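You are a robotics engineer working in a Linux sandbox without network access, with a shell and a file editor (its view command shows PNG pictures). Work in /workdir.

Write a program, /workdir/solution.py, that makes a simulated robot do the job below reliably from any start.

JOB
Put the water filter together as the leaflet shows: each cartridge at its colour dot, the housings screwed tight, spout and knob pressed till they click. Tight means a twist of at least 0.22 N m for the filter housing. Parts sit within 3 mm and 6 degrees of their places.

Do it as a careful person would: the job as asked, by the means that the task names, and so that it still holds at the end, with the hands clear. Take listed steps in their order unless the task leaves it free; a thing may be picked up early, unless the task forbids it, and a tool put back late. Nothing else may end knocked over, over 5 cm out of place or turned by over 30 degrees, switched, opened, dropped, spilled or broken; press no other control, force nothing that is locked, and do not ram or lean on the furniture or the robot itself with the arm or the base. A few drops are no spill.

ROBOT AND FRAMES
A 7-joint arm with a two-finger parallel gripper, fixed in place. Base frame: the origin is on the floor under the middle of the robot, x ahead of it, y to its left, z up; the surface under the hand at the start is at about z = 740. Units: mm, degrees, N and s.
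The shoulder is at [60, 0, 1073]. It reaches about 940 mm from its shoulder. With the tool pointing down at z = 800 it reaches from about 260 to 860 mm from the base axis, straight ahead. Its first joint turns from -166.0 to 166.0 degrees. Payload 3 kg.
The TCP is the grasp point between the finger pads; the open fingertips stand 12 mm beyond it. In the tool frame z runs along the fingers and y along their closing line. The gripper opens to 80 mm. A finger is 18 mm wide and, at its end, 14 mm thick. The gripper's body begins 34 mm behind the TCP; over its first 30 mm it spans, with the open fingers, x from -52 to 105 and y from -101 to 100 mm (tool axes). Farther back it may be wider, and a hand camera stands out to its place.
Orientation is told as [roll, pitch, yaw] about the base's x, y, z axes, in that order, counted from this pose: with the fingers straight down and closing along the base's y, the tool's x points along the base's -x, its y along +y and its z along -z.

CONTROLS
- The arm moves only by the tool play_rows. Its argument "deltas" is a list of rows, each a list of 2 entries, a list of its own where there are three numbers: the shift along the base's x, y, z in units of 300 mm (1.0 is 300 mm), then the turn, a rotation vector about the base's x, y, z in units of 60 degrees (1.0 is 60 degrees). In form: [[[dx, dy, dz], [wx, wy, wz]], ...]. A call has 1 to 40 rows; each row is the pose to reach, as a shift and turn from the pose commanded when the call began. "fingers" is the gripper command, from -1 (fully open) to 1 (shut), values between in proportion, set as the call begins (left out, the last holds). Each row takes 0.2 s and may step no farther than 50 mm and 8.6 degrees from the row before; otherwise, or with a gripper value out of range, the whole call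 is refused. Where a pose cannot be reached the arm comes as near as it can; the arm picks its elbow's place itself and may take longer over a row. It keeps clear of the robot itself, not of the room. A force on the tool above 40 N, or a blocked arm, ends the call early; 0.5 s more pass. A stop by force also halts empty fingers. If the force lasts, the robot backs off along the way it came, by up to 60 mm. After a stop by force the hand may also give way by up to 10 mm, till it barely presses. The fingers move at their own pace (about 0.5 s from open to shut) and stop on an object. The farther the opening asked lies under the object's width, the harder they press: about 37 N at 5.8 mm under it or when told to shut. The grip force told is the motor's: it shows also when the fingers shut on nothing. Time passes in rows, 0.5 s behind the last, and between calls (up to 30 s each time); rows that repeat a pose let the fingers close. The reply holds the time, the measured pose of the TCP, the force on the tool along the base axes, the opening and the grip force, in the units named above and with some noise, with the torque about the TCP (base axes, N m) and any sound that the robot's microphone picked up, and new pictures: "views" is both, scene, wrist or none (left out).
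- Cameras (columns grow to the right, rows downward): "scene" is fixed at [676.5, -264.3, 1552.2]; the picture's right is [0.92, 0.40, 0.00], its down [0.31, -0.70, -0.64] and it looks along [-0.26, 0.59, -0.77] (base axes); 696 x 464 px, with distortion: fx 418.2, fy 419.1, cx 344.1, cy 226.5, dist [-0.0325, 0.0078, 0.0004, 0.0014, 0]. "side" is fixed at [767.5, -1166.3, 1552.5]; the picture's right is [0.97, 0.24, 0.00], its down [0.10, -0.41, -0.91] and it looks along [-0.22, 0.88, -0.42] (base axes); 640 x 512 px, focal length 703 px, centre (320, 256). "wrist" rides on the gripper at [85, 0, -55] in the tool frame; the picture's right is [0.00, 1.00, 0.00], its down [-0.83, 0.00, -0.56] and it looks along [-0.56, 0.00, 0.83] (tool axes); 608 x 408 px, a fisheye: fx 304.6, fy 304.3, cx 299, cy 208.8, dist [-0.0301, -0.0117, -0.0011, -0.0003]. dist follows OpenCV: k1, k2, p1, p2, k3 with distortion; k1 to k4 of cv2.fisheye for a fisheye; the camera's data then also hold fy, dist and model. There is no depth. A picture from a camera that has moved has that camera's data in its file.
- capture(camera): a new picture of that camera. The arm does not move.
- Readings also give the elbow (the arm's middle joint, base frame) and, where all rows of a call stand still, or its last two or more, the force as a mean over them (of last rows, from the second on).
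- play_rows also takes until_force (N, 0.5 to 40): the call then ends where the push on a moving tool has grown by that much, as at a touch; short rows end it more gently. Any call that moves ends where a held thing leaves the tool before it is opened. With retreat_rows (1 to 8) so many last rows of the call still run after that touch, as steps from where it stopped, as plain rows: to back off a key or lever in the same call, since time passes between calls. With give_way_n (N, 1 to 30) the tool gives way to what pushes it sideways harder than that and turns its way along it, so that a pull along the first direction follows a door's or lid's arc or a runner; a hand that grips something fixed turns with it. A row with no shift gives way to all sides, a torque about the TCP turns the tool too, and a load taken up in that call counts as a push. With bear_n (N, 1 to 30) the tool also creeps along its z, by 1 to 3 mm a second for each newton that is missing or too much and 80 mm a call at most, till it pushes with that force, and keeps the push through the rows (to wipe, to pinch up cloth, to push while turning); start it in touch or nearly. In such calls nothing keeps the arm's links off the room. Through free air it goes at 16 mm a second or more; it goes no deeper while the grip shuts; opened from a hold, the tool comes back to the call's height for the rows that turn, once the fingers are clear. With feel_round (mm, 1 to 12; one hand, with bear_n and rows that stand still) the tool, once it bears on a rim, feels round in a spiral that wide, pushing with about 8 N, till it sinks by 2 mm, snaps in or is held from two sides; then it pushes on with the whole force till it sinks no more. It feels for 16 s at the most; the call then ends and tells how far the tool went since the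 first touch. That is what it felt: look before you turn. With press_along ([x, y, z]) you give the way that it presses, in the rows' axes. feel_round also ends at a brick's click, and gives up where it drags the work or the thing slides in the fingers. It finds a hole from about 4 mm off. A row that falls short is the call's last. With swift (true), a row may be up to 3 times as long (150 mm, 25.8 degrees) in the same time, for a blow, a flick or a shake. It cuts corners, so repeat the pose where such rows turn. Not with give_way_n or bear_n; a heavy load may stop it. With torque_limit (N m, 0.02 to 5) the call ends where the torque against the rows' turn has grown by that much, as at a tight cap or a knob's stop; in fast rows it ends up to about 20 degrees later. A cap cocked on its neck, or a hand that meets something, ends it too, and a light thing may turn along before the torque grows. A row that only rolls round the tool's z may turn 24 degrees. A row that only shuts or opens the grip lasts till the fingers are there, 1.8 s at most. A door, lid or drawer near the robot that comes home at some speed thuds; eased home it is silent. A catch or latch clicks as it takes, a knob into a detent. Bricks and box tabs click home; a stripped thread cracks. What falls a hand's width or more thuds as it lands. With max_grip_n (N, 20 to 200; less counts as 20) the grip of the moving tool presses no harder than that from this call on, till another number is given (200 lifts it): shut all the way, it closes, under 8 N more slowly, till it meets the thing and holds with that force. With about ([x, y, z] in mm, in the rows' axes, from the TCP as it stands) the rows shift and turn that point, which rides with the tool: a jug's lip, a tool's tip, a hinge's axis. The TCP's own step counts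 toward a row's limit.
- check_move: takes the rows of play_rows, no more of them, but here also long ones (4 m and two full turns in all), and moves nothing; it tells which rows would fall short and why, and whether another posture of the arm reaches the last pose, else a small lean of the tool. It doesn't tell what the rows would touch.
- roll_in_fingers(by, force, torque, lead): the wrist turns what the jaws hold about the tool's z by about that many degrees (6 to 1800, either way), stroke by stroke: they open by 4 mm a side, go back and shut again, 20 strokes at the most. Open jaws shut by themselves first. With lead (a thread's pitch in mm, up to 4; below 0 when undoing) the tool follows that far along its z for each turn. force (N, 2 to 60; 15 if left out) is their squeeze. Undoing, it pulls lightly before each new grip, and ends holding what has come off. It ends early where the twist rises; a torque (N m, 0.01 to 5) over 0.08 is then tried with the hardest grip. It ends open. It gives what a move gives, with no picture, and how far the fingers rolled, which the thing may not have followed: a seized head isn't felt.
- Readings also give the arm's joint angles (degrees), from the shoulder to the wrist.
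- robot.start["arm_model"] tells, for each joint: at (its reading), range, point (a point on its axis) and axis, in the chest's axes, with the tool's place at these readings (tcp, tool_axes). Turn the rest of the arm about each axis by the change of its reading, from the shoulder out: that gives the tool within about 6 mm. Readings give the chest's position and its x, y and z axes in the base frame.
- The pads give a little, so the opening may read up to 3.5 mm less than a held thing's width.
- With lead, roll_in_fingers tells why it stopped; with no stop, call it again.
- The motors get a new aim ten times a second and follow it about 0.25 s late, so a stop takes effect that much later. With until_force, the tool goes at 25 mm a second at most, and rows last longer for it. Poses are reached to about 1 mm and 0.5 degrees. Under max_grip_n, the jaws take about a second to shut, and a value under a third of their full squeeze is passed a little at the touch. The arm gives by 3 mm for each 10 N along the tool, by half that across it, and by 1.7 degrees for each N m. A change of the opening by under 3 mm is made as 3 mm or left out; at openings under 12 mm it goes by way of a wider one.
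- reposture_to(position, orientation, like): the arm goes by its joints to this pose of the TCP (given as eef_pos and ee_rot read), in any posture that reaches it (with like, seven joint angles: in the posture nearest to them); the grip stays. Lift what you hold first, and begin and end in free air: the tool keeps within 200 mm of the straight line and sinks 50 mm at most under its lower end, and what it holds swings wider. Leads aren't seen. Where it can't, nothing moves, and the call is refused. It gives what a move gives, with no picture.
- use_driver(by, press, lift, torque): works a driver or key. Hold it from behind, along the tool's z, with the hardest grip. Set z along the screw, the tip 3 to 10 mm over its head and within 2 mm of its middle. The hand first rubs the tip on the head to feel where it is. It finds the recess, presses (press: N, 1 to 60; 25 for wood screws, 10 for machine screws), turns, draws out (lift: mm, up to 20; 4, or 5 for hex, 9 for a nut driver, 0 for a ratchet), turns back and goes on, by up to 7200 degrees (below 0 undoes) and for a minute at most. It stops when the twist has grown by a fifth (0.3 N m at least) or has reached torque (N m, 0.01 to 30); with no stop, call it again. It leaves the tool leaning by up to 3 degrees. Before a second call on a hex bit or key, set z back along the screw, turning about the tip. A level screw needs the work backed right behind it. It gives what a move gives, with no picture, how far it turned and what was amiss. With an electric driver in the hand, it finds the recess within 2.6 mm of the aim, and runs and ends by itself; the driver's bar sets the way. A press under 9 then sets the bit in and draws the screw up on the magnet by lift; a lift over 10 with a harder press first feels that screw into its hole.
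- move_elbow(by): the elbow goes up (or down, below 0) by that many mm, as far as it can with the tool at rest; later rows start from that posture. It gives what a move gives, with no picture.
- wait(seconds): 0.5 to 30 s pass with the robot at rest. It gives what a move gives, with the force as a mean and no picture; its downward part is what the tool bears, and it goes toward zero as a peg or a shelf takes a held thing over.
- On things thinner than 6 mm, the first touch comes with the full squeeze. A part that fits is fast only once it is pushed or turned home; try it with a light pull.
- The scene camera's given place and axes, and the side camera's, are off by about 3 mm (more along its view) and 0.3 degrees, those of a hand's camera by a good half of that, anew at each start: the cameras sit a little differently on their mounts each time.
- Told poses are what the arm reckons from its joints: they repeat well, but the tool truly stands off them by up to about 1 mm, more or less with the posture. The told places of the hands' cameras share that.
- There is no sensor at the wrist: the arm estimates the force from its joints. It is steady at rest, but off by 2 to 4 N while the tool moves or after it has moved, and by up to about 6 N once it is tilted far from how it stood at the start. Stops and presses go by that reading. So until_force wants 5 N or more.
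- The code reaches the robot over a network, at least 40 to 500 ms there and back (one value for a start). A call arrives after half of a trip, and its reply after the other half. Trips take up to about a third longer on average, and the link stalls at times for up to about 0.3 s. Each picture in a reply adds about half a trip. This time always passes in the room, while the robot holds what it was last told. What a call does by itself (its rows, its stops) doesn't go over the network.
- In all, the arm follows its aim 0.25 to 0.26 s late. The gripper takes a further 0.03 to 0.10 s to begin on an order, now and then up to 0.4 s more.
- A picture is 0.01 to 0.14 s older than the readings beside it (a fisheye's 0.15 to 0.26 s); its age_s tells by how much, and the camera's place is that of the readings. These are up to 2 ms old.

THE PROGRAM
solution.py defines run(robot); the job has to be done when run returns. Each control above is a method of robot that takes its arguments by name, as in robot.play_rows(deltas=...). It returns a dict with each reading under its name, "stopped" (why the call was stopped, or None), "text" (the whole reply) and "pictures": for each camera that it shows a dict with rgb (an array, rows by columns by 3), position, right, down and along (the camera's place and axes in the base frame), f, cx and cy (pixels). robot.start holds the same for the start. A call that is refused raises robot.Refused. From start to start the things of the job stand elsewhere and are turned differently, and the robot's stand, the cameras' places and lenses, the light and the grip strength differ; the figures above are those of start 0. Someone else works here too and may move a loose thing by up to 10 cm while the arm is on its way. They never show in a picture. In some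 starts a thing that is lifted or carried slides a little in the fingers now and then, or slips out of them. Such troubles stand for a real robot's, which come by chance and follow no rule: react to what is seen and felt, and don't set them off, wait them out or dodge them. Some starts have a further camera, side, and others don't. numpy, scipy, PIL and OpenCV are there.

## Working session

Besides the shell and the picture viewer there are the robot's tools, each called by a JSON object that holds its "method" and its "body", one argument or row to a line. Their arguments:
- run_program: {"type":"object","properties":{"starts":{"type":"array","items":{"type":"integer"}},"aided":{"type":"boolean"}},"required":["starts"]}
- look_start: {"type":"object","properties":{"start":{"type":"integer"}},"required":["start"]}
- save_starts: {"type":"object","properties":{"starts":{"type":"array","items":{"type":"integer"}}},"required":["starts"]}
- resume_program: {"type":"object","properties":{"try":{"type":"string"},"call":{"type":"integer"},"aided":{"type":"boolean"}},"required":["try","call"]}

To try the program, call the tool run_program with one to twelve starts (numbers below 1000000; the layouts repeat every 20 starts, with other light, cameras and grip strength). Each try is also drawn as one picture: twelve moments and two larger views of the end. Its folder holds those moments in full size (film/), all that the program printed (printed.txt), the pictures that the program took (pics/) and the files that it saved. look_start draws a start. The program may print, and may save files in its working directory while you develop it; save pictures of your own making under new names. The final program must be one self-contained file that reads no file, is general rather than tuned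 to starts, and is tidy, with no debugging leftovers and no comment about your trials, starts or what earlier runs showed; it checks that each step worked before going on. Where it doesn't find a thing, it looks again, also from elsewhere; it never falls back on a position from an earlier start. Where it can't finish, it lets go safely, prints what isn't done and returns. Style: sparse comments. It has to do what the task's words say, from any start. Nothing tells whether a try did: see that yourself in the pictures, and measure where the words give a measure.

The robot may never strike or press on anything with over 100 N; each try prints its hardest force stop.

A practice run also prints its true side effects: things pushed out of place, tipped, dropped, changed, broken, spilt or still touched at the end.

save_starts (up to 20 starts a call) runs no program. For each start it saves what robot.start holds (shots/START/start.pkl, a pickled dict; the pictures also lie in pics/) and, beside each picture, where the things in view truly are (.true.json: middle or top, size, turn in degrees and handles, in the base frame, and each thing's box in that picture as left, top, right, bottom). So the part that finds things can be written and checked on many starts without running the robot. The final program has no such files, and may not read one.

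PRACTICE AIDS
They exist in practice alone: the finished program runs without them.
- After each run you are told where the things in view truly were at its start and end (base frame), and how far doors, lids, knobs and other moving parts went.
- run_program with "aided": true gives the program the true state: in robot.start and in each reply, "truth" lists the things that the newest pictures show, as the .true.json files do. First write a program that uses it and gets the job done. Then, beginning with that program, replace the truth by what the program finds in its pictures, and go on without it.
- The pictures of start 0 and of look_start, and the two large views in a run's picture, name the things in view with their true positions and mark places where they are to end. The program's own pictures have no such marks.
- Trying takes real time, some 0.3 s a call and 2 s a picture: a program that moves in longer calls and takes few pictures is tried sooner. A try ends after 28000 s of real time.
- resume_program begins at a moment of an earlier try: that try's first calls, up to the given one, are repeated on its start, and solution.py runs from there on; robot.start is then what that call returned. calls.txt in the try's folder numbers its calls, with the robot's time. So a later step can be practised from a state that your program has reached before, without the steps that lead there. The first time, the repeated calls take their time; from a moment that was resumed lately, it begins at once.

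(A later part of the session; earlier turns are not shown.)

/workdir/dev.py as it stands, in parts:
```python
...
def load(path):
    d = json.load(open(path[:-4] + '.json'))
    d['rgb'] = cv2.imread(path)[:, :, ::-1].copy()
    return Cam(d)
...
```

```bash
cd /workdir; cat xlib.py; cat e10.py; cat tmp/ba.py; cat tmp/prof.py; cat tmp/lay.py; cat tmp/show.py
```

```text
import pickle
def brief(tag, r):
    extra = [l for l in r['text'].split('\n') if l.split(':')[0] not in ('time', 'eef_pos', 'ee_rot', 'ft_force', 'mean force', 'moment', 'finger_gap', 'grasp_force', 'joint angles', 'elbow', 'chest position', 'chest axes', "joints allow a turn about the tool's z of")]
    print(tag, r['time'], r['eef_pos'], r['ee_rot'], 'F', r.get('mean force', r['ft_force']), 'M', r['moment'][2], 'gap', r['finger_gap'], *extra)
def measured(r): return pose(r['eef_pos'],Rotation.from_euler('xyz',r['ee_rot'],degrees=True).as_rotvec(degrees=True))@pose(turn=(0,180,0))
he=np.array([-1.47,1.83,0,-0.05,-0.02,-0.07])
BASE_T=flat(414.95,-32.28,740,-78.22)
class X:
    def __init__(s, robot):
        s.robot=robot; s.r=robot.start; s.aim=measured(s.r); s.shots=[]
        s.things=pickle.loads(pickle.dumps(robot.start.get('truth', [])))
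    @property
    def now(s): return measured(s.r)
    def go(s,T,step=45,hold=1,gap=None,tag=None,**kw):
        d=T[:3,3]-s.aim[:3,3]; w=Rotation.from_matrix(T[:3,:3]@s.aim[:3,:3].T).as_rotvec(degrees=True)
        n=int(max(1,np.ceil(np.linalg.norm(d)/step),np.ceil(np.linalg.norm(w)/8)))
        rows=[[(d*min(k,n)/n/300).tolist(),(w*min(k,n)/n/60).tolist()] for k in range(1,n+hold+1)]
        if gap is not None: kw['fingers']=1-gap/40
        s.r=s.robot.play_rows(deltas=rows,**kw)
        s.aim=s.now if s.r['stopped'] or 'bear_n' in kw else T
        if tag or s.r['stopped']: brief(tag,s.r)
        return s.r
    def jump(s,p,yaw,lean=0):
        T=tool_pose(p,yaw,lean); az=heading(np.array(p[:2])-[60,0])
        rpy=Rotation.from_matrix((T@pose(turn=(0,180,0)))[:3,:3]).as_euler('xyz',degrees=True)
        s.r=s.robot.reposture_to(position=list(map(float,p)),orientation=rpy.tolist(),like=[az,0,0,130,0,50,-45+wrap(az-yaw+45)])
        s.aim=T
    def exact(s,T):
        s.go(T,step=20)
        for _ in range(2):
            e=T[:3,3]-s.now[:3,3]
            if np.linalg.norm(e[:2])<.15: break
            s.go(shifted(s.aim,e))
    def look(s,tag):
        r=s.go(s.aim,hold=0,views='wrist'); s.shots.append((tag,r)); s.r=r
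        v=View(r['pictures']['wrist']);R=s.now[:3,:3]
        v.eye=v.eye+R@he[:3];v.axes=v.axes@(R@pose(turn=he[3:])[:3,:3]@R.T).T
        v.blockers=[(hand_shape(r['finger_gap']),s.now)]
        return v
    def truth(s,name,near):
        c=[t for t in s.r['truth'] if t['name']==name]
        if not c: return print('no truth')
        t=min(c,key=lambda t:np.linalg.norm(np.array(t['centre'][:2])-near[:2]))
        print('TRUTH',name,apply(inv(BASE_T),t['centre']).round(1),t['tilt'],round(t['yaw']+78.2))
    def pick(s,kind,xy,z,yaw,height,gap,off=(0,0),lean=0,close=0,force=25):
        sh=SHAPES[kind]; T=flat(*xy,z,yaw)
        s.go(shifted(s.aim,(0,0,1010-s.aim[2,3])))
        s.jump((*xy,1010),yaw,lean)
        s.go(tool_pose(apply(T,(*off,max(height+35,sh.height+22))),yaw,lean),gap=gap,hold=2)
        T,q=fit([s.look(kind+' near')],sh,T,[3,3,.3,0,0,0])
        G=tool_pose(apply(T,(*off,height)),yaw,lean)
        s.exact(G); s.go(s.aim,gap=close,hold=6,max_grip_n=force,tag='grip')
        H=inv(s.now)@T
        s.go(shifted(s.aim,(0,0,25)),step=10)
        s.go(shifted(s.aim,(0,0,1010-s.aim[2,3])))
        return H
    def over(s,kind,H,goal,yaw,clear,lean=0,refit=True):
        sh=SHAPES[kind]
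        goal=flat(*goal,yaw)
        s.jump((*(goal@inv(H))[:2,3],1010),yaw,lean)
        s.go(shifted(goal@inv(H),(0,0,clear)),hold=2)
        v=s.look(kind+' over')
        if refit:
            T,q=fit([v],sh,s.now@H,[1,1,1,1,1,0],pivot=inv(H)[:3,3])
            D=inv(s.now@H)@T
            print('in hand',D[:3,3].round(2),Rotation.from_matrix(D[:3,:3]).as_rotvec(degrees=True).round(2),round(q,2))
            H=inv(s.now)@T
        return H,goal,v
    def done(s):
        pickle.dump(s.shots,open('shots.pkl','wb'))
def run(robot):
    s=X(robot)
    neck=apply(BASE_T,(NECKS[0]-.3,-.2,RIM))
    def turn(deg,**kw):
        n=int(np.ceil(abs(deg)/kw.pop('rate',12)))
        s.r=robot.play_rows(deltas=[[[0,0,0],[0,0,-deg*k/n/60]] for k in range(1,n+1)]+[[[0,0,0],[0,0,-deg/60]]]*2,**kw)
        s.aim=s.now; brief('turn',s.r); print('   j',s.r['joint angles'][6], s.r['moment'])
    turn(100,bear_n=5,torque_limit=.35)
    s.look('on'); s.truth('filter housing',neck)
    for k in range(8):
        s.go(s.aim,gap=63,hold=2)
        turn(-240,rate=20)
        s.go(s.aim,gap=0,hold=5,max_grip_n=200); print(s.r['grasp_force'])
        turn(240,bear_n=5,torque_limit=.35)
        stop=s.r['stopped']
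        s.look('on'); s.truth('filter housing',neck)
        if stop: break
    s.done()
import sys; sys.path.insert(0,'/workdir')
from dev import *
from scipy.optimize import least_squares
from scipy.ndimage import gaussian_filter1d
def circle(c,r,n=48):
    a=np.arange(n)*2*np.pi/n
    o=np.c_[np.cos(a),np.sin(a),0*a]
    return np.asarray(c)+r*o,o,np.c_[-np.sin(a),np.cos(a),0*a]
def measure(cam,img,P,O,T,w,sign):
    p=cam.project(P);t=cam.project(P+.1*T)-p;t/=np.linalg.norm(t,axis=1,keepdims=True)
    n=np.c_[t[:,1],-t[:,0]];n*=np.sign(np.sum(n*(cam.project(P+.1*O)-p),1))[:,None]
    s=np.arange(-w-2,w+2.01,.25)
    v=0
    for k in (-1,0,1):
        q=(p[:,None]+n[:,None]*s[None,:,None]+k*t[:,None]).astype(np.float32)
        v=v+cv2.remap(img,q[...,0],q[...,1],cv2.INTER_CUBIC)
    g=sign*gaussian_filter1d(v/3,2.5,axis=1,order=1)[:,7:-7]*4;s=s[7:-7]
    i=np.clip(g.argmax(1),1,len(s)-2);r=np.arange(len(i))
    a,b,c=g[r,i-1],g[r,i],g[r,i+1]
    ok=(b>=a)&(b>=c)&(b>4)&(p[:,0]>40)&(p[:,0]<560)&(p[:,1]>5)&(p[:,1]<275)
    d=s[i]+.25*.5*(a-c)/np.minimum(a-2*b+c,-1e-6)
    return p+n*d[:,None],n,ok,b
def run(name,B0,yaw0,show=False):
    shots=[r for t,r in pickle.load(open(f'runs/{name}/shots.pkl','rb')) if t=='base']
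    def camof(r,he):
        c=Cam(r['pictures']['wrist']);R=tool_rot(r['ee_rot'])
        c.pos=c.pos+R@he[:3];c.R=c.R@(R@Rot.from_rotvec(he[3:],degrees=True).as_matrix()@R.T).T
        return c
    def model(x):
        Rb=rz(x[2]);o=np.array([x[0],x[1],0])
        g=x[9:]
        cs=[circle(o+Rb@[-35+k*g[0],0,g[1]],g[2]) for k in(-1,0,1)]+[circle(o+Rb@[g[3],g[4],g[5]],g[6],20)]
        return [np.vstack(z) for z in zip(*cs)]
    B=np.array([*B0,0])+rz(yaw0)@[0,-8,0]
    x=np.array([B[0],B[1],yaw0,0,0,0,0,0,0,90,782,20.5,135,20,790,6.])
    grey=[r['pictures']['wrist']['rgb'].astype(np.float32).mean(2) for r in shots]
    for w in (7,4,2.5,1.5,1.5):
        M=[measure(camof(r,x[3:9]),g,*model(x),w,1) for r,g in zip(shots,grey)]
        def res(x,split=False):
            P=model(x)[0]
            o=[np.sum((camof(r,x[3:9]).project(P)-m[0])*m[1],1)[m[2]] for r,m in zip(shots,M)]
            return o if split else np.r_[np.concatenate(o),x[5]*30]
        x=least_squares(res,x,loss='cauchy',f_scale=w/4).x
    print(name,'pose',x[:3].round(2),'he',x[3:9].round(2),'geo',x[9:].round(2))
    print([round(float(np.median(abs(r))),2) for r in res(x,True)])
    for r,g in zip(shots,grey):
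        y=x.copy()
        for w in (2.5,1.5):
            m=measure(camof(r,x[3:9]),g,*model(y),w,1)
            def f(d):
                z=x.copy();z[:3]+=d[:3];z[10]+=d[3];z[14]+=d[3]
                return np.sum((camof(r,x[3:9]).project(model(z)[0])-m[0])*m[1],1)[m[2]]
            s=least_squares(f,np.zeros(4),loss='cauchy',f_scale=.4);d=s.x
            y=x.copy();y[:3]+=d[:3];y[10]+=d[3];y[14]+=d[3]
        print(np.round(r['eef_pos']),r['ee_rot'][2],d.round(2),np.median(abs(s.fun)).round(2),m[2].sum())
    return x,[camof(r,x[3:9]) for r in shots]
if __name__=='__main__':
    out={}
    out[17]=run('004_start17',(423,-31),-78)
    out[6]=run('004_start6',(457,-83),-89)
    pickle.dump(out,open('tmp/ba.pkl','wb'))
import pickle,sys
exec(open('src/a_geom.py').read()+open('src/b_vision.py').read())
from scipy.optimize import least_squares
he=np.array([-1.47,1.83,0,-0.05,-0.02,-0.07])
def tool(r): return pose(r['eef_pos'],Rotation.from_euler('xyz',r['ee_rot'],degrees=True).as_rotvec(degrees=True))@pose(turn=(0,180,0))
def view(r):
    v=View(r['pictures']['wrist']);R=tool(r)[:3,:3]
    v.eye=v.eye+R@he[:3];v.axes=v.axes@(R@pose(turn=he[3:])[:3,:3]@R.T).T
    g=r['finger_gap']/2
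    v.blockers=[(Shape([(box((-10,10),(s*(g-1),s*(g+16)),(-14,12)),None) for s in(1,-1)]+[(box((-12,12),(s*g,s*(g+30)),(-34,-12)),None) for s in(1,-1)]),tool(r))]
    return v
S=dict(pickle.load(open('runs/007_start17/shots.pkl','rb')))
def draw(v,shape,T,z=3):
    c=v.project(apply(T,shape.verts));lo=(c.min(0)-12).clip(0).astype(int);hi=(c.max(0)+12).astype(int)
    im=cv2.resize((v.rgb*170).clip(0,255).astype(np.uint8)[lo[1]:hi[1],lo[0]:hi[0],::-1],None,fx=z,fy=z,interpolation=cv2.INTER_CUBIC)
    m=edges(v,shape,T,1.5)
    for p,e,s in zip(v.project(apply(T,m[0])),m[1],m[3]):
        cv2.circle(im,tuple(((p-lo+.5)*z-.5).round().astype(int)),1,(0,0,255) if s>.02 else (255,0,255),-1)
    return im
def tile(ims,W=1500):
    rows=[[]];w=0
    for i in ims:
        if w+i.shape[1]>W: rows.append([]);w=0
        rows[-1].append(i);w+=i.shape[1]
    out=[]
    for r in rows:
        h=max(i.shape[0] for i in r);x=np.hstack([cv2.copyMakeBorder(i,0,h-i.shape[0],0,0,0) for i in r]);out.append(cv2.copyMakeBorder(x,0,0,0,W-x.shape[1],0))
    return np.vstack(out)
if __name__=='__main__':
  ims=[]
  for name,xy,mk,g0 in [
   ('mineral cartridge',(410,379),lambda g:Shape([(lathe([(g[0]-1,0),(g[0],1),(g[0],g[1]-g[2]),(g[0]-g[2],g[1])]),'orange')],[((0,0,g[1]),g[3],0)]),[18.5,100,1.5,6]),
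   ('cartridge cap',(358,325),lambda g:Shape([(lathe([(g[0],0),(g[0],g[1]-g[2]),(g[0]-g[2],g[1])]),'green')]),[21.5,12,1.5]),
   ('filter housing',(303,-292),lambda g:Shape([(lathe([(g[0],0),(g[0],14),(g[3],g[1]-g[2]),(g[3]-g[2],g[1])]),'blue')]),[27.5,123,3,27]),
   ('spout trim ring',(290,-385),lambda g:Shape([(lathe([(g[0],0),(g[0],g[1]-g[2]),(g[0]-g[4],g[1])]),'any')],[((0,0,g[1]),g[3],0)],'any'),[17.5,12,4,11.8,4]),
   ('valve knob',(355,-385),lambda g:Shape([(lathe([(g[0],0),(g[0],g[1]-g[2]),(g[0]-g[2],g[1])]),'blue')]),[12.5,19,1.5]),
   ]:
    vs=[view(S[name+k]) for k in ([' far',' near',' grip'] if 'knob' not in name else [' far'])]
    if 'trim' in name: vs=vs[:2]
    g=np.array(g0,float);T=flat(*xy,744)
    T,s=fit(vs,mk(g),T,[3,3,1,0,0,0])
    from scipy.optimize import minimize
    def cost(x):
        sh=mk(x[2:]);TT=flat(x[0],x[1],744);c=0;n=0
        for v in vs:
            m=edges(v,sh,TT,2);r=((v.project(apply(TT,m[0]))-m[1])*m[2]).sum(1);w=edge_weight(m[3])
            c+=(w*np.log1p((r/.6)**2)+(1-w)*1.5).sum();n+=len(r)
        return c/n
    x0=np.r_[T[:2,3],g]
    r=minimize(cost,x0,method='Nelder-Mead',options=dict(initial_simplex=[x0]+list(x0+.5*np.eye(len(x0))),maxfev=350))
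    print(name,T[:3,3].round(2),round(s,2),r.x.round(2),round(r.fun,2))
    ims+=[draw(v,mk(r.x[2:]),flat(*r.x[:2],744),2 if ('cartridge' in name and 'cap' not in name) or 'hous' in name else 3) for v in vs[-2:]]
  cv2.imwrite('tmp/a.jpg',tile(ims),[1,92])
import json,numpy as np
def truth(i):
    T={}
    for cam in ['scene','wrist','side']:
        for t in json.load(open(f'shots/{i}/pics/000_{cam}.true.json'))['things']:
            T[(t['name'],tuple(t['centre']))]=t
    return list(T.values())
if __name__=='__main__':
  for i in range(20):
    T=truth(i)
    b=[t for t in T if t['name']=='water filter base'][0]
    a=np.radians(b['yaw']);R=np.array([[np.cos(a),np.sin(a)],[-np.sin(a),np.cos(a)]])
    print(i,len(T),b['centre'],b['yaw'],b['size'],b['foot_top_z'], 'maxr',max(round(np.hypot(t['centre'][0]-60,t['centre'][1])) for t in T),'minr',min(round(np.hypot(t['centre'][0]-60,t['centre'][1])) for t in T))
    print('   ',' '.join(f"{t['name'].split()[0][:3]}{t['name'].split()[-1][:3]}{np.round(R@(np.array(t['centre'][:2])-b['centre'][:2])).astype(int).tolist()}/{t['yaw']-b['yaw']:.0f}" for t in sorted(T,key=lambda t:t['name']) if t is not b).replace(', ',','))
import sys,pickle,cv2,numpy as np
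run=sys.argv[1];cols=int(sys.argv[2]);box=[int(v) for v in sys.argv[3].split(',')];sc=float(sys.argv[4]);sel=sys.argv[5:]
s=[(t,r) for t,r in pickle.load(open(f'runs/{run}/shots.pkl','rb')) if r.get('pictures') and 'wrist' in r['pictures']]
ims=[]
for k,(t,r) in enumerate(s):
    if sel and str(k) not in sel: continue
    im=cv2.resize(r['pictures']['wrist']['rgb'][box[1]:box[3],box[0]:box[2],::-1],None,fx=sc,fy=sc,interpolation=cv2.INTER_CUBIC)
    cv2.putText(im,f'{k} {t}',(3,14),0,.5,(0,0,255),1);ims.append(im)
while len(ims)%cols: ims.append(ims[0]*0)
cv2.imwrite('tmp/a.jpg',np.vstack([np.hstack(ims[k:k+cols]) for k in range(0,len(ims),cols)]),[1,92])
```

View /workdir/start0/pics/000_scene.png

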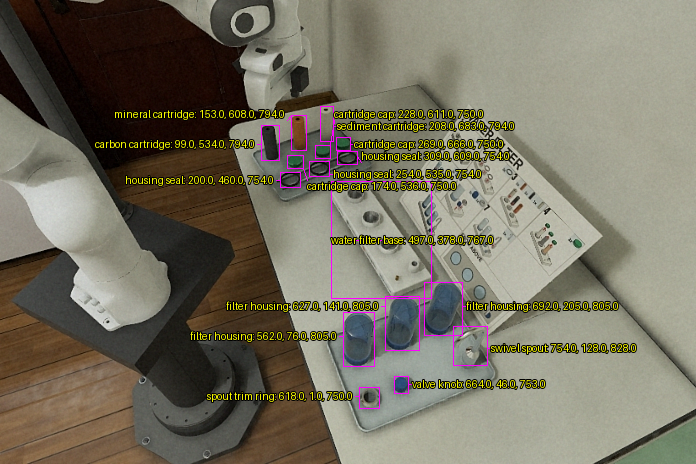

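```bash
cd /workdir; python tmp/lay.py | cut -c1-520; python - <<'E'
import pickle,numpy as np,cv2
ims=[]
for i in range(20):
    s=pickle.load(open(f'shots/{i}/start.pkl','rb'))
    p=s['pictures']
    print(i,list(p),s['eef_pos'],np.round(p['scene']['position']),p['scene']['rgb'].shape,round(p['scene']['f']),p['wrist']['rgb'].shape,round(p['wrist']['f']),p['wrist'].get('model'))
    ims.append(cv2.resize(p['scene']['rgb'][...,::-1],(464,309),interpolation=cv2.INTER_AREA))
cv2.imwrite('tmp/a.jpg',np.vstack([np.hstack(ims[k:k+4]) for k in range(0,20,4)]),[1,88])
print(s.keys())
E
```

```text
0 16 [497.0, 378.0, 767.0] -41.0 [340.0, 116.0, 54.0] [740.0, 794.0] maxr 706 minr 481
    carcar[-403,-143]/95 carcap[-347,-93]/95 carcap[-356,-1]/95 carcap[-361,68]/95 filhou[247,-185]/86 filhou[254,-94]/86 filhou[261,-3]/86 housea[-278,-133]/95 housea[-286,-41]/95 housea[-293,51]/95 mincar[-411,-52]/95 sedcar[-418,41]/95 sporin[339,-205]/86 swispo[358,-20]/-4 valkno[344,-141]/86
1 16 [472.0, -135.0, 767.0] -93.0 [340.0, 116.0, 54.0] [740.0, 794.0] maxr 676 minr 333
    carcar[-382,-122]/92 carcap[-325,-74]/92 carcap[-326,18]/92 carcap[-329,87]/92 filhou[263,-105]/93 filhou[258,-14]/93 filhou[253,78]/93 housea[-257,-119]/92 housea[-260,-27]/92 housea[-262,65]/92 mincar[-385,-30]/92 sedcar[-387,62]/92 sporin[356,-114]/93 swispo[352,73]/3 valkno[353,-49]/93
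2 16 [412.0, 299.0, 767.0] -42.0 [340.0, 116.0, 54.0] [740.0, 794.0] maxr 666 minr 443
    carcar[-429,-67]/81 carcap[-363,-32]/81 carcap[-349,59]/81 carcap[-337,127]/81 filhou[257,-113]/87 filhou[262,-21]/87 filhou[266,70]/87 housea[-306,-88]/81 housea[-290,2]/81 housea[-275,94]/81 mincar[-414,23]/81 sedcar[-400,114]/81 sporin[349,-132]/87 swispo[364,55]/-3 valkno[352,-67]/87
3 16 [471.0, 352.0, 767.0] -46.0 [340.0, 116.0, 54.0] [740.0, 794.0] maxr 706 minr 479
    carcar[-398,-122]/88 carcap[-337,-77]/88 carcap[-333,15]/88 carcap[-331,83]/88 filhou[260,-125]/91 filhou[260,-33]/91 filhou[259,59]/91 housea[-273,-126]/88 housea[-270,-34]/88 housea[-266,58]/88 mincar[-395,-29]/88 sedcar[-391,63]/88 sporin[354,-137]/91 swispo[356,49]/1 valkno[353,-72]/91
4 16 [444.0, 399.0, 767.0] -43.0 [340.0, 116.0, 54.0] [740.0, 794.0] maxr 733 minr 481
    carcar[-403,-130]/95 carcap[-348,-78]/95 carcap[-357,13]/95 carcap[-364,82]/95 filhou[255,-152]/88 filhou[258,-60]/88 filhou[261,32]/88 housea[-278,-118]/95 housea[-287,-27]/95 housea[-296,65]/95 mincar[-412,-38]/95 sedcar[-420,53]/95 sporin[347,-168]/88 swispo[359,18]/-2 valkno[349,-103]/88
5 16 [440.0, 397.0, 767.0] -43.0 [340.0, 116.0, 54.0] [740.0, 794.0] maxr 738 minr 481
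    carcar[-414,-115]/89 carcap[-353,-70]/89 carcap[-351,21]/89 carcap[-350,91]/89 filhou[257,-148]/88 filhou[260,-56]/88 filhou[263,36]/88 housea[-289,-117]/89 housea[-286,-26]/89 housea[-284,66]/89 mincar[-411,-22]/89 sedcar[-409,69]/89 sporin[349,-164]/88 swispo[361,22]/-2 valkno[351,-99]/88
6 16 [457.0, -83.0, 767.0] -89.0 [340.0, 116.0, 54.0] [740.0, 794.0] maxr 606 minr 306
    carcar[-400,-143]/86 carcap[-338,-101]/86 carcap[-331,-9]/86 carcap[-326,60]/86 filhou[256,-158]/89 filhou[258,-67]/89 filhou[259,25]/89 housea[-275,-151]/86 housea[-268,-60]/86 housea[-261,32]/86 mincar[-393,-51]/86 sedcar[-386,41]/86 sporin[349,-173]/89 swispo[357,13]/-1 valkno[350,-108]/89
7 16 [408.0, 360.0, 767.0] -48.0 [340.0, 116.0, 54.0] [740.0, 794.0] maxr 686 minr 438
    carcar[-416,-149]/84 carcap[-353,-109]/84 carcap[-342,-18]/84 carcap[-335,51]/84 filhou[265,-127]/93 filhou[260,-35]/93 filhou[255,58]/93 housea[-292,-163]/84 housea[-282,-71]/84 housea[-272,20]/84 mincar[-406,-57]/84 sedcar[-395,35]/84 sporin[358,-134]/93 swispo[353,52]/3 valkno[356,-70]/93
8 16 [516.0, 325.0, 767.0] -45.0 [340.0, 116.0, 54.0] [740.0, 794.0] maxr 735 minr 465
    carcar[-426,-131]/87 carcap[-366,-88]/87 carcap[-362,4]/87 carcap[-359,73]/87 filhou[257,-141]/90 filhou[257,-49]/90 filhou[257,42]/90 housea[-302,-136]/87 housea[-298,-45]/87 housea[-293,47]/87 mincar[-422,-39]/87 sedcar[-419,52]/87 sporin[350,-155]/90 swispo[355,31]/0 valkno[350,-90]/90
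9 16 [454.0, 408.0, 767.0] -43.0 [340.0, 116.0, 54.0] [740.0, 794.0] maxr 728 minr 478
    carcar[-409,-129]/84 carcap[-345,-89]/84 carcap[-336,3]/84 carcap[-329,71]/84 filhou[254,-169]/88 filhou[258,-76]/88 filhou[262,16]/88 housea[-284,-142]/84 housea[-275,-50]/84 housea[-265,41]/84 mincar[-400,-38]/84 sedcar[-389,54]/84 sporin[347,-185]/88 swispo[359,2]/-2 valkno[350,-120]/88
10 16 [457.0, 412.0, 767.0] -36.0 [340.0, 116.0, 54.0] [740.0, 794.0] maxr 767 minr 524
    carcar[-413,-49]/83 carcap[-350,-10]/83 carcap[-338,81]/83 carcap[-330,150]/83 filhou[240,-151]/81 filhou[254,-60]/81 filhou[268,31]/81 housea[-289,-64]/83 housea[-278,27]/83 housea[-267,119]/83 mincar[-402,43]/83 sedcar[-391,134]/83 sporin[330,-178]/81 swispo[364,5]/-9 valkno[340,-114]/81
11 16 [527.0, 337.0, 767.0] -42.0 [340.0, 116.0, 54.0] [740.0, 794.0] maxr 776 minr 507
    carcar[-397,-69]/85 carcap[-334,-28]/85 carcap[-327,64]/85 carcap[-321,132]/85 filhou[252,-122]/87 filhou[256,-29]/87 filhou[261,63]/87 housea[-272,-79]/85 housea[-264,12]/85 housea[-257,104]/85 mincar[-389,23]/85 sedcar[-381,114]/85 sporin[343,-139]/87 swispo[359,47]/-3 valkno[347,-75]/87
12 16 [490.0, 235.0, 767.0] -37.0 [340.0, 116.0, 54.0] [740.0, 794.0] maxr 726 minr 403
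    carcar[-430,-34]/79 carcap[-363,0]/79 carcap[-346,90]/79 carcap[-333,157]/79 filhou[244,-151]/82 filhou[257,-60]/82 filhou[270,31]/82 housea[-308,-58]/79 housea[-290,32]/79 housea[-273,123]/79 mincar[-413,56]/79 sedcar[-395,147]/79 sporin[335,-177]/82 swispo[365,7]/-8 valkno[344,-113]/82
13 16 [509.0, -136.0, 767.0] -102.0 [340.0, 116.0, 54.0] [740.0, 794.0] maxr 676 minr 333
    carcar[-365,-227]/101 carcap[-316,-171]/101 carcap[-334,-80]/101 carcap[-347,-12]/101 filhou[283,-99]/102 filhou[264,-9]/102 filhou[245,81]/102 housea[-242,-203]/101 housea[-260,-113]/101 housea[-277,-22]/101 mincar[-383,-137]/101 sedcar[-400,-46]/101 sporin[377,-93]/102 swispo[343,90]/12 valkno[363,-29]/102
14 16 [489.0, 442.0, 767.0] -37.0 [340.0, 116.0, 54.0] [740.0, 794.0] maxr 759 minr 524
    carcar[-409,-98]/82 carcap[-343,-61]/82 carcap[-330,29]/82 carcap[-320,98]/82 filhou[235,-190]/82 filhou[247,-99]/82 filhou[260,-8]/82 housea[-286,-116]/82 housea[-271,-25]/82 housea[-259,66]/82 mincar[-395,-7]/82 sedcar[-382,84]/82 sporin[325,-216]/82 swispo[356,-32]/-8 valkno[334,-151]/82
15 16 [413.0, 297.0, 767.0] -43.0 [340.0, 116.0, 54.0] [740.0, 794.0] maxr 671 minr 449
    carcar[-412,-73]/90 carcap[-353,-27]/90 carcap[-353,65]/90 carcap[-353,134]/90 filhou[257,-108]/88 filhou[260,-16]/88 filhou[263,76]/88 housea[-286,-73]/90 housea[-287,19]/90 housea[-288,112]/90 mincar[-412,18]/90 sedcar[-412,111]/90 sporin[349,-125]/88 swispo[361,62]/-2 valkno[351,-60]/88
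16 16 [439.0, 393.0, 767.0] -43.0 [340.0, 116.0, 54.0] [740.0, 794.0] maxr 720 minr 481
    carcar[-407,-117]/84 carcap[-344,-77]/84 carcap[-334,14]/84 carcap[-328,83]/84 filhou[255,-144]/88 filhou[258,-52]/88 filhou[261,40]/88 housea[-283,-130]/84 housea[-273,-39]/84 housea[-264,53]/84 mincar[-398,-25]/84 sedcar[-388,66]/84 sporin[347,-161]/88 swispo[359,26]/-2 valkno[349,-96]/88
17 16 [423.0, -31.0, 767.0] -78.0 [340.0, 116.0, 54.0] [740.0, 794.0] maxr 576 minr 361
    carcar[-432,-16]/72 carcap[-362,10]/72 carcap[-334,99]/72 carcap[-313,164]/72 filhou[230,-172]/78 filhou[249,-82]/78 filhou[269,8]/78 housea[-313,-53]/72 housea[-285,34]/72 housea[-256,122]/72 mincar[-404,73]/72 sedcar[-376,160]/72 sporin[319,-204]/78 swispo[362,-23]/-12 valkno[332,-140]/78
18 16 [515.0, -133.0, 767.0] -88.0 [340.0, 116.0, 54.0] [740.0, 794.0] maxr 676 minr 340
    carcar[-396,-151]/98 carcap[-344,-97]/98 carcap[-356,-6]/98 carcap[-367,63]/98 filhou[253,-171]/88 filhou[256,-79]/88 filhou[260,13]/88 housea[-272,-133]/98 housea[-285,-42]/98 housea[-298,49]/98 mincar[-408,-60]/98 sedcar[-422,32]/98 sporin[346,-187]/88 swispo[357,-1]/-2 valkno[348,-122]/88
19 16 [437.0, -183.0, 767.0] -89.0 [340.0, 116.0, 54.0] [740.0, 794.0] maxr 682 minr 267
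    carcar[-414,-122]/88 carcap[-353,-78]/88 carcap[-351,14]/88 carcap[-350,83]/88 filhou[257,-138]/89 filhou[258,-47]/89 filhou[260,45]/89 housea[-289,-126]/88 housea[-287,-34]/88 housea[-284,58]/88 mincar[-412,-30]/88 sedcar[-409,62]/88 sporin[349,-153]/89 swispo[358,33]/-1 valkno[351,-88]/89
0 ['scene', 'wrist', 'side'] [255.9, 393.0, 1053.8] [ 676. -264. 1552.] (464, 696, 3) 418 (408, 608, 3) 305 fisheye
1 ['scene', 'wrist', 'side'] [390.9, 226.7, 1049.3] [  88. -777. 1414.] (464, 696, 3) 463 (408, 608, 3) 305 fisheye
2 ['scene', 'wrist', 'side'] [213.0, 327.2, 1051.7] [ 652. -200. 1625.] (464, 696, 3) 411 (408, 608, 3) 305 fisheye
3 ['scene', 'wrist', 'side'] [354.8, 432.7, 1039.1] [ 508. -408. 1434.] (464, 696, 3) 496 (408, 608, 3) 305 fisheye
4 ['scene', 'wrist', 'side'] [379.6, 302.8, 1093.3] [ 689. -640. 1595.] (464, 696, 3) 610 (408, 608, 3) 305 fisheye
5 ['scene', 'wrist', 'side'] [94.4, 450.7, 1080.0] [ 682. -290. 1455.] (464, 696, 3) 436 (408, 608, 3) 305 fisheye
6 ['scene', 'wrist', 'side'] [399.4, -195.8, 992.4] [ 154.  497. 1590.] (464, 696, 3) 495 (408, 608, 3) 305 fisheye
7 ['scene', 'wrist', 'side'] [104.0, 404.9, 1017.1] [ 425. -374. 1486.] (464, 696, 3) 464 (408, 608, 3) 305 fisheye
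8 ['scene', 'wrist', 'side'] [487.0, 214.7, 1068.8] [-199.  344. 1566.] (464, 696, 3) 526 (408, 608, 3) 305 fisheye
9 ['scene', 'wrist', 'side'] [431.3, 294.1, 988.5] [ 587. -358. 1412.] (464, 696, 3) 473 (408, 608, 3) 305 fisheye
10 ['scene', 'wrist', 'side'] [391.2, 113.8, 1044.7] [-239.  404. 1559.] (464, 696, 3) 516 (408, 608, 3) 305 fisheye
11 ['scene', 'wrist', 'side'] [394.5, 376.1, 1034.4] [ 514. -390. 1452.] (464, 696, 3) 534 (408, 608, 3) 305 fisheye
12 ['scene', 'wrist', 'side'] [396.9, 155.3, 1045.2] [ 511. -566. 1368.] (464, 696, 3) 519 (408, 608, 3) 305 fisheye
13 ['scene', 'wrist', 'side'] [478.0, 82.4, 1038.7] [ 126. -780. 1931.] (464, 696, 3) 599 (408, 608, 3) 305 fisheye
14 ['scene', 'wrist', 'side'] [403.1, 301.9, 1074.0] [ 542. -596. 1659.] (464, 696, 3) 610 (408, 608, 3) 305 fisheye
15 ['scene', 'wrist', 'side'] [142.7, 349.5, 1004.6] [ 703. -702. 1597.] (464, 696, 3) 610 (408, 608, 3) 305 fisheye
16 ['scene', 'wrist', 'side'] [539.3, 60.9, 1051.7] [-316.  625. 1437.] (464, 696, 3) 468 (408, 608, 3) 305 fisheye
17 ['scene', 'wrist', 'side'] [437.4, -76.5, 1037.4] [  99. -704. 1419.] (464, 696, 3) 452 (408, 608, 3) 305 fisheye
18 ['scene', 'wrist', 'side'] [470.7, -230.4, 1061.9] [   6.  272. 1647.] (464, 696, 3) 555 (408, 608, 3) 305 fisheye
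19 ['scene', 'wrist', 'side'] [396.2, 107.3, 1075.5] [-153. -667. 1940.] (464, 696, 3) 610 (408, 608, 3) 305 fisheye
dict_keys(['stopped', 'text', 'time', 'eef_pos', 'ee_rot', 'ft_force', 'moment', 'finger_gap', 'grasp_force', 'joint angles', 'elbow', 'chest position', 'chest axes', 'pictures', 'arm_model'])
```

View /workdir/tmp/a.jpg

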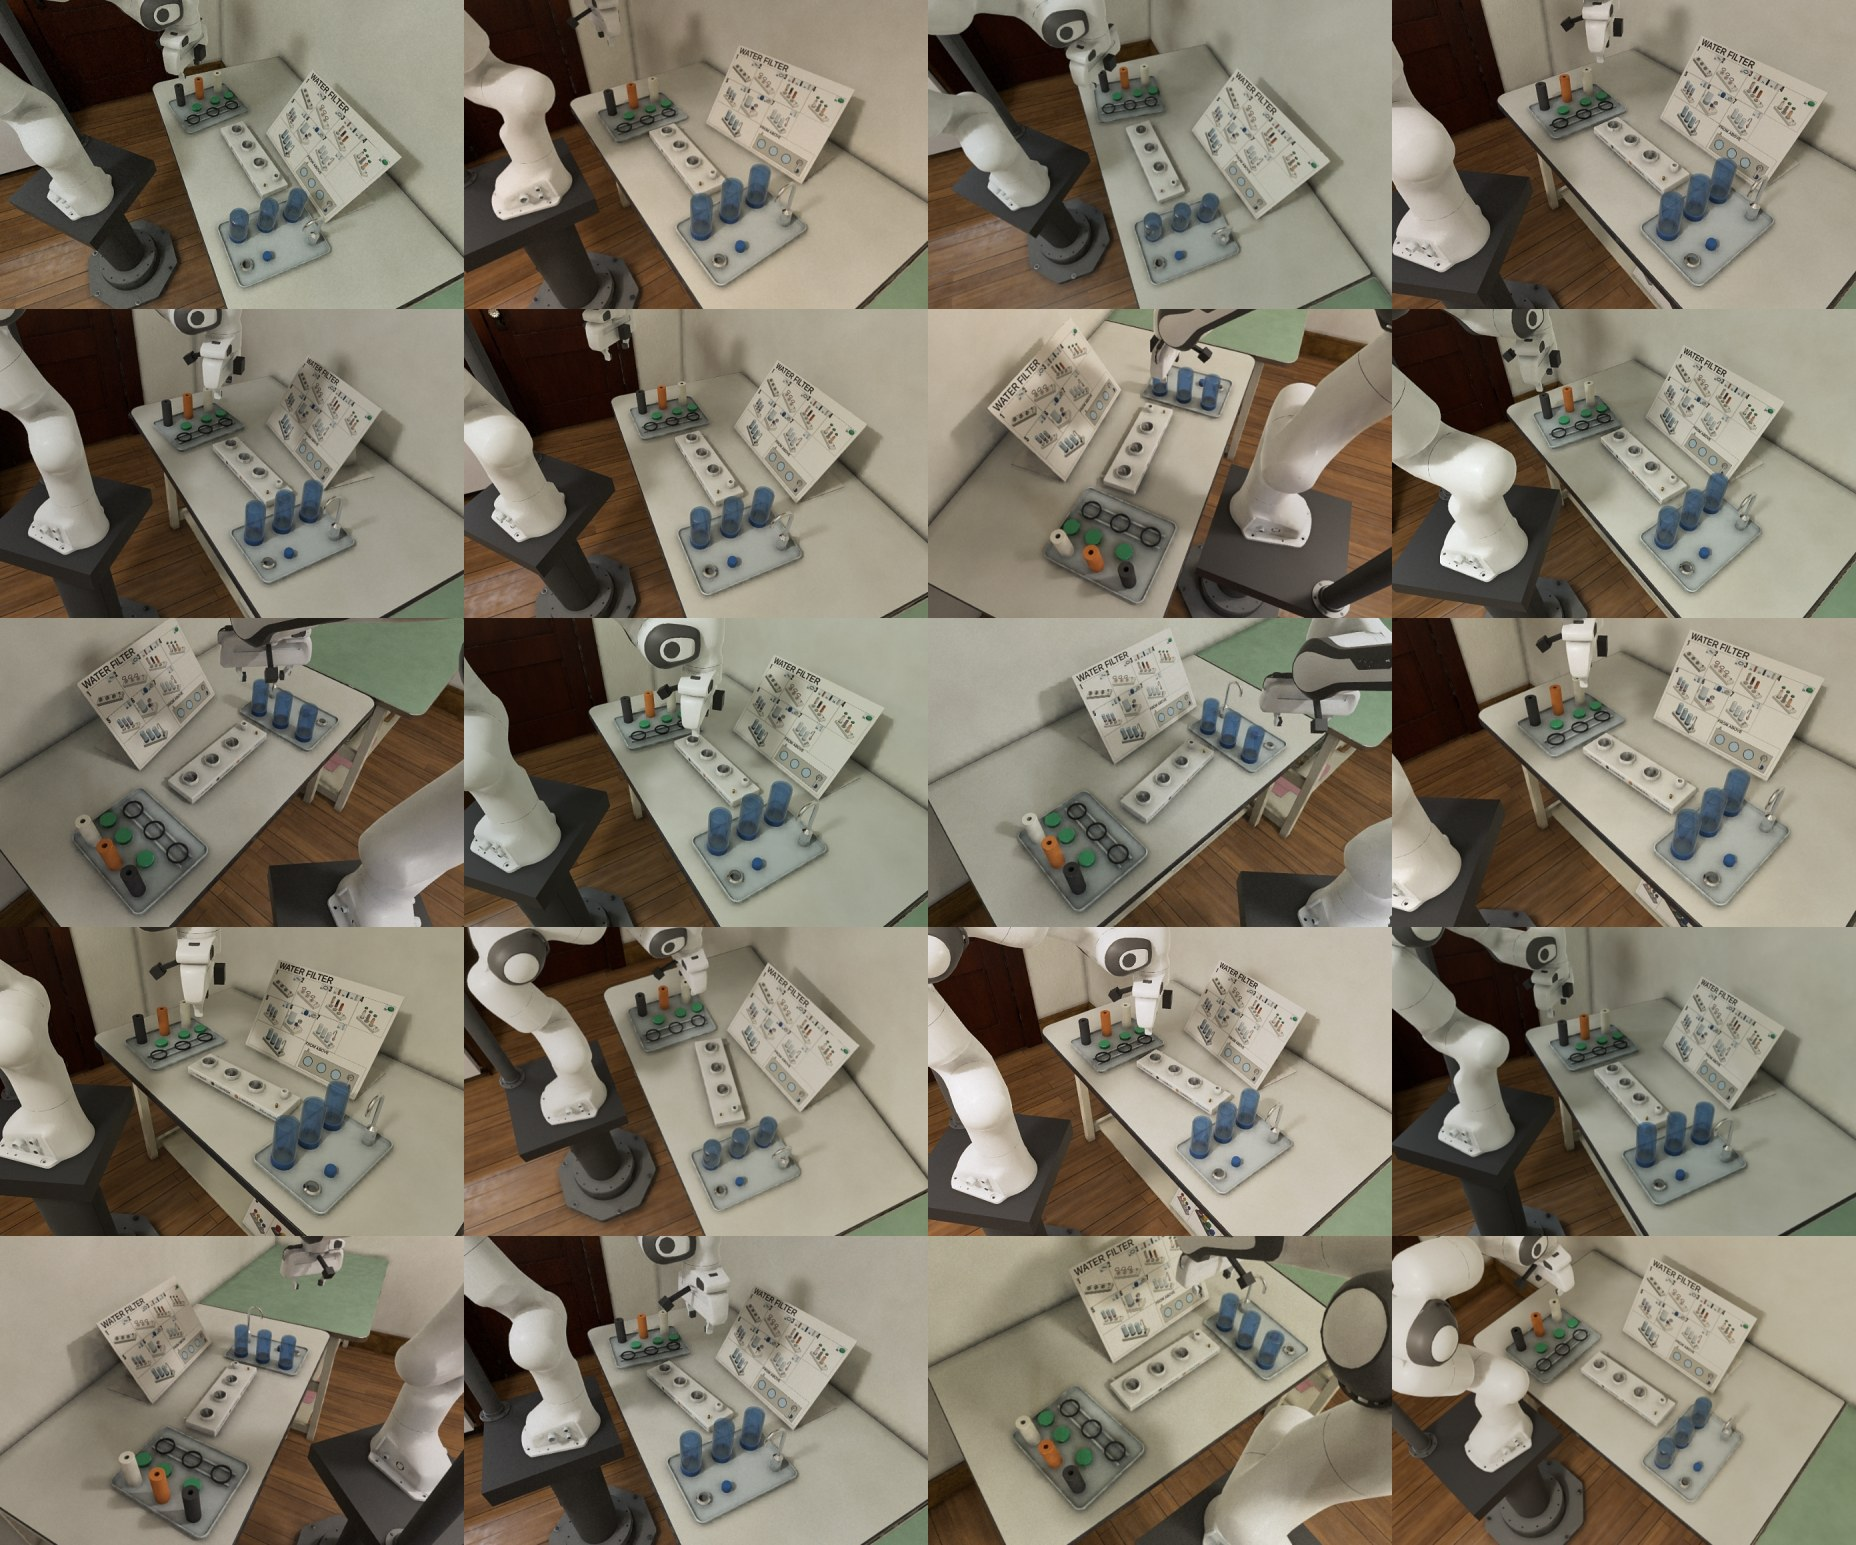

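```bash
cd /workdir; ls tmp pics runs/003_start0 runs/003_start0/pics | head -120; cat e7.py | head -60
```

```text
pics:

runs/003_start0:
calls.txt
film
film.png
pics
printed.txt
solution.py

runs/003_start0/pics:
000_scene.json
000_scene.png
000_side.json
000_side.png
000_wrist.json
000_wrist.png
001_wrist.json
001_wrist.png
002_wrist.json
002_wrist.png
003_wrist.json
003_wrist.png
005_wrist.json
005_wrist.png
006_wrist.json
006_wrist.png
007_wrist.json
007_wrist.png
009_wrist.json
009_wrist.png
010_wrist.json
010_wrist.png
013_wrist.json
013_wrist.png
014_wrist.json
014_wrist.png
015_wrist.json
015_wrist.png
017_wrist.json
017_wrist.png
018_wrist.json
018_wrist.png
019_wrist.json
019_wrist.png
021_wrist.json
021_wrist.png
025_wrist.json
025_wrist.png
027_wrist.json
027_wrist.png
028_wrist.json
028_wrist.png
032_wrist.json
032_wrist.png
033_wrist.json
033_wrist.png
035_wrist.json
035_wrist.png
037_wrist.json
037_wrist.png

tmp:
a.jpg
a.png
b.jpg
ba.pkl
ba.py
c.jpg
grid.py
lay.py
leaf.pkl
leaf.py
m_scene_0.jpg
m_scene_12.jpg
m_scene_18.jpg
m_scene_6.jpg
m_side_0.jpg
m_side_12.jpg
m_side_18.jpg
m_side_6.jpg
m_wrist_0.jpg
m_wrist_12.jpg
m_wrist_18.jpg
m_wrist_6.jpg
mont.py
prof.py
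prof2.py
show.py
t1.py
def run(robot):
    s=X(robot)
    k=0
    neck=apply(BASE_T,(NECKS[k]-.3,-.2,RIM))
    s.go(tool_pose(neck+[0,0,25],11.8),gap=49)
    s.exact(tool_pose(neck+[0,0,16],11.8))
    s.look('pre')
    s.go(shifted(s.aim,(0,0,-20)),step=2,until_force=6,tag='down')
    s.look('t1'); s.truth('housing seal',neck)
    s.go(shifted(s.aim,(0,0,-20)),step=2,until_force=20,tag='down')
    s.look('t2'); s.truth('housing seal',neck)
    s.go(shifted(s.aim,(0,0,40)),step=10)
    s.look('after'); s.truth('housing seal',neck)
    H=s.pick('sediment',(506,370),744,84,85,60)
    H,goal,v=s.over('sediment',H,apply(BASE_T,(NECKS[k]-.3,-.2,54)),11.8,15)
    s.exact(shifted(goal@inv(H),(0,0,3)))
    s.go(shifted(s.aim,(0,0,-40)),step=3,until_force=6,tag='down')
    print('at',apply(inv(BASE_T),(s.now@H)[:3,3]).round(1))
    s.go(shifted(s.aim,(0,0,-20)),step=2,until_force=20,tag='down')
    print('at',apply(inv(BASE_T),(s.now@H)[:3,3]).round(1))
    s.go(s.aim,gap=60,hold=3)
    s.go(shifted(s.aim,(0,0,50)),step=20)
    v=s.look('after'); s.truth('sediment cartridge',neck)
    s.done()
```

```bash
cd /workdir; python - <<'E'
import cv2,numpy as np,glob
fs=sorted(glob.glob('runs/003_start0/pics/*_wrist.png'))
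ims=[]
for f in fs:
    im=cv2.resize(cv2.imread(f),(365,245),interpolation=cv2.INTER_AREA);cv2.putText(im,f[-13:-10],(3,14),0,.5,(0,0,255),1);ims.append(im)
while len(ims)%5: ims.append(ims[0]*0)
cv2.imwrite('tmp/a.jpg',np.vstack([np.hstack(ims[k:k+5]) for k in range(0,len(ims),5)]),[1,88])
E
```

```text
(no output)
```

View /workdir/tmp/a.jpg

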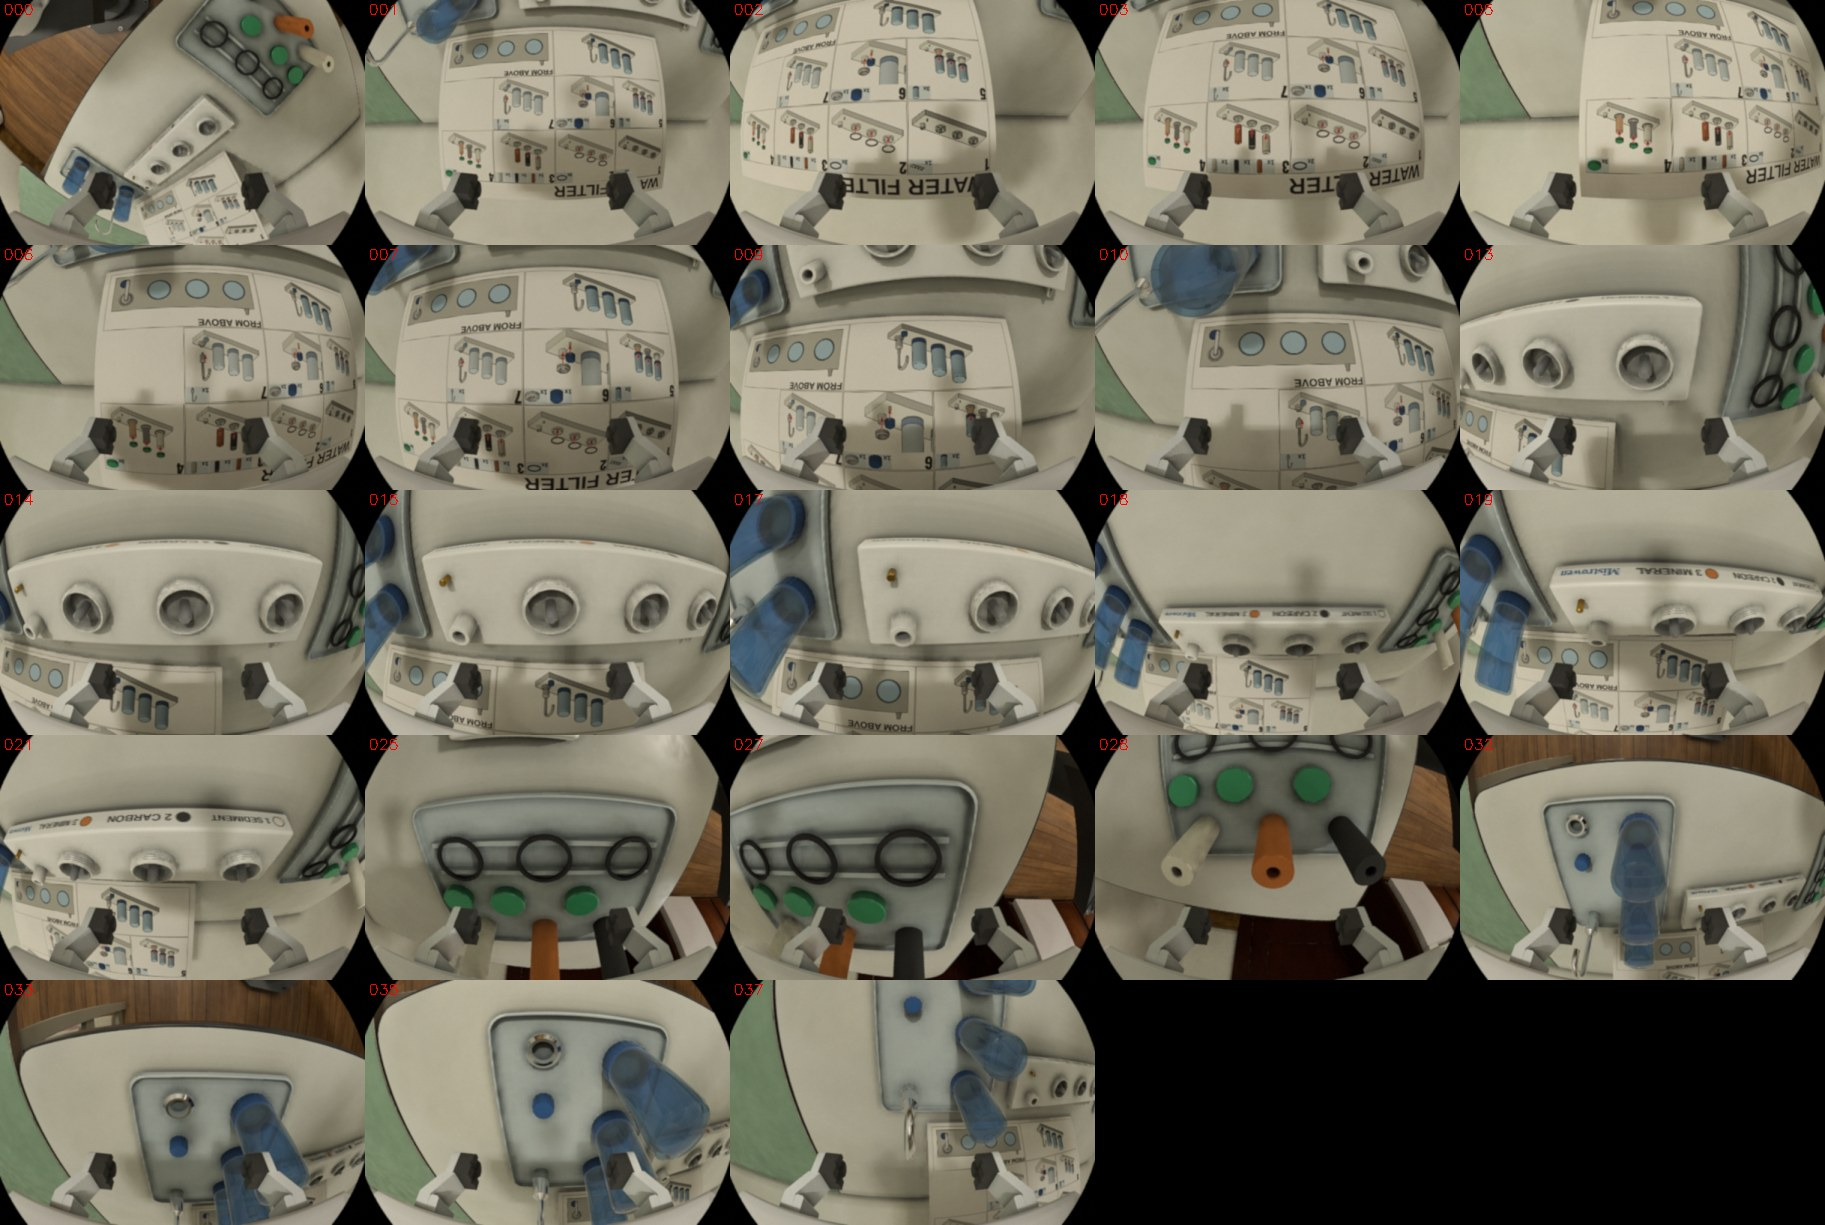

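```bash
cd /workdir; python - <<'E'
import cv2,numpy as np
a=cv2.imread('runs/003_start0/pics/007_wrist.png')[::-1,::-1]
b=cv2.imread('runs/003_start0/pics/010_wrist.png')[::-1,::-1]
a=cv2.resize(a[110:380,130:560],None,fx=3,fy=3,interpolation=cv2.INTER_CUBIC)
b=cv2.resize(b[150:300,70:500],None,fx=3,fy=3,interpolation=cv2.INTER_CUBIC)
cv2.imwrite('tmp/a.jpg',np.vstack([a,b]),[1,90])
E
```

```text
(no output)
```

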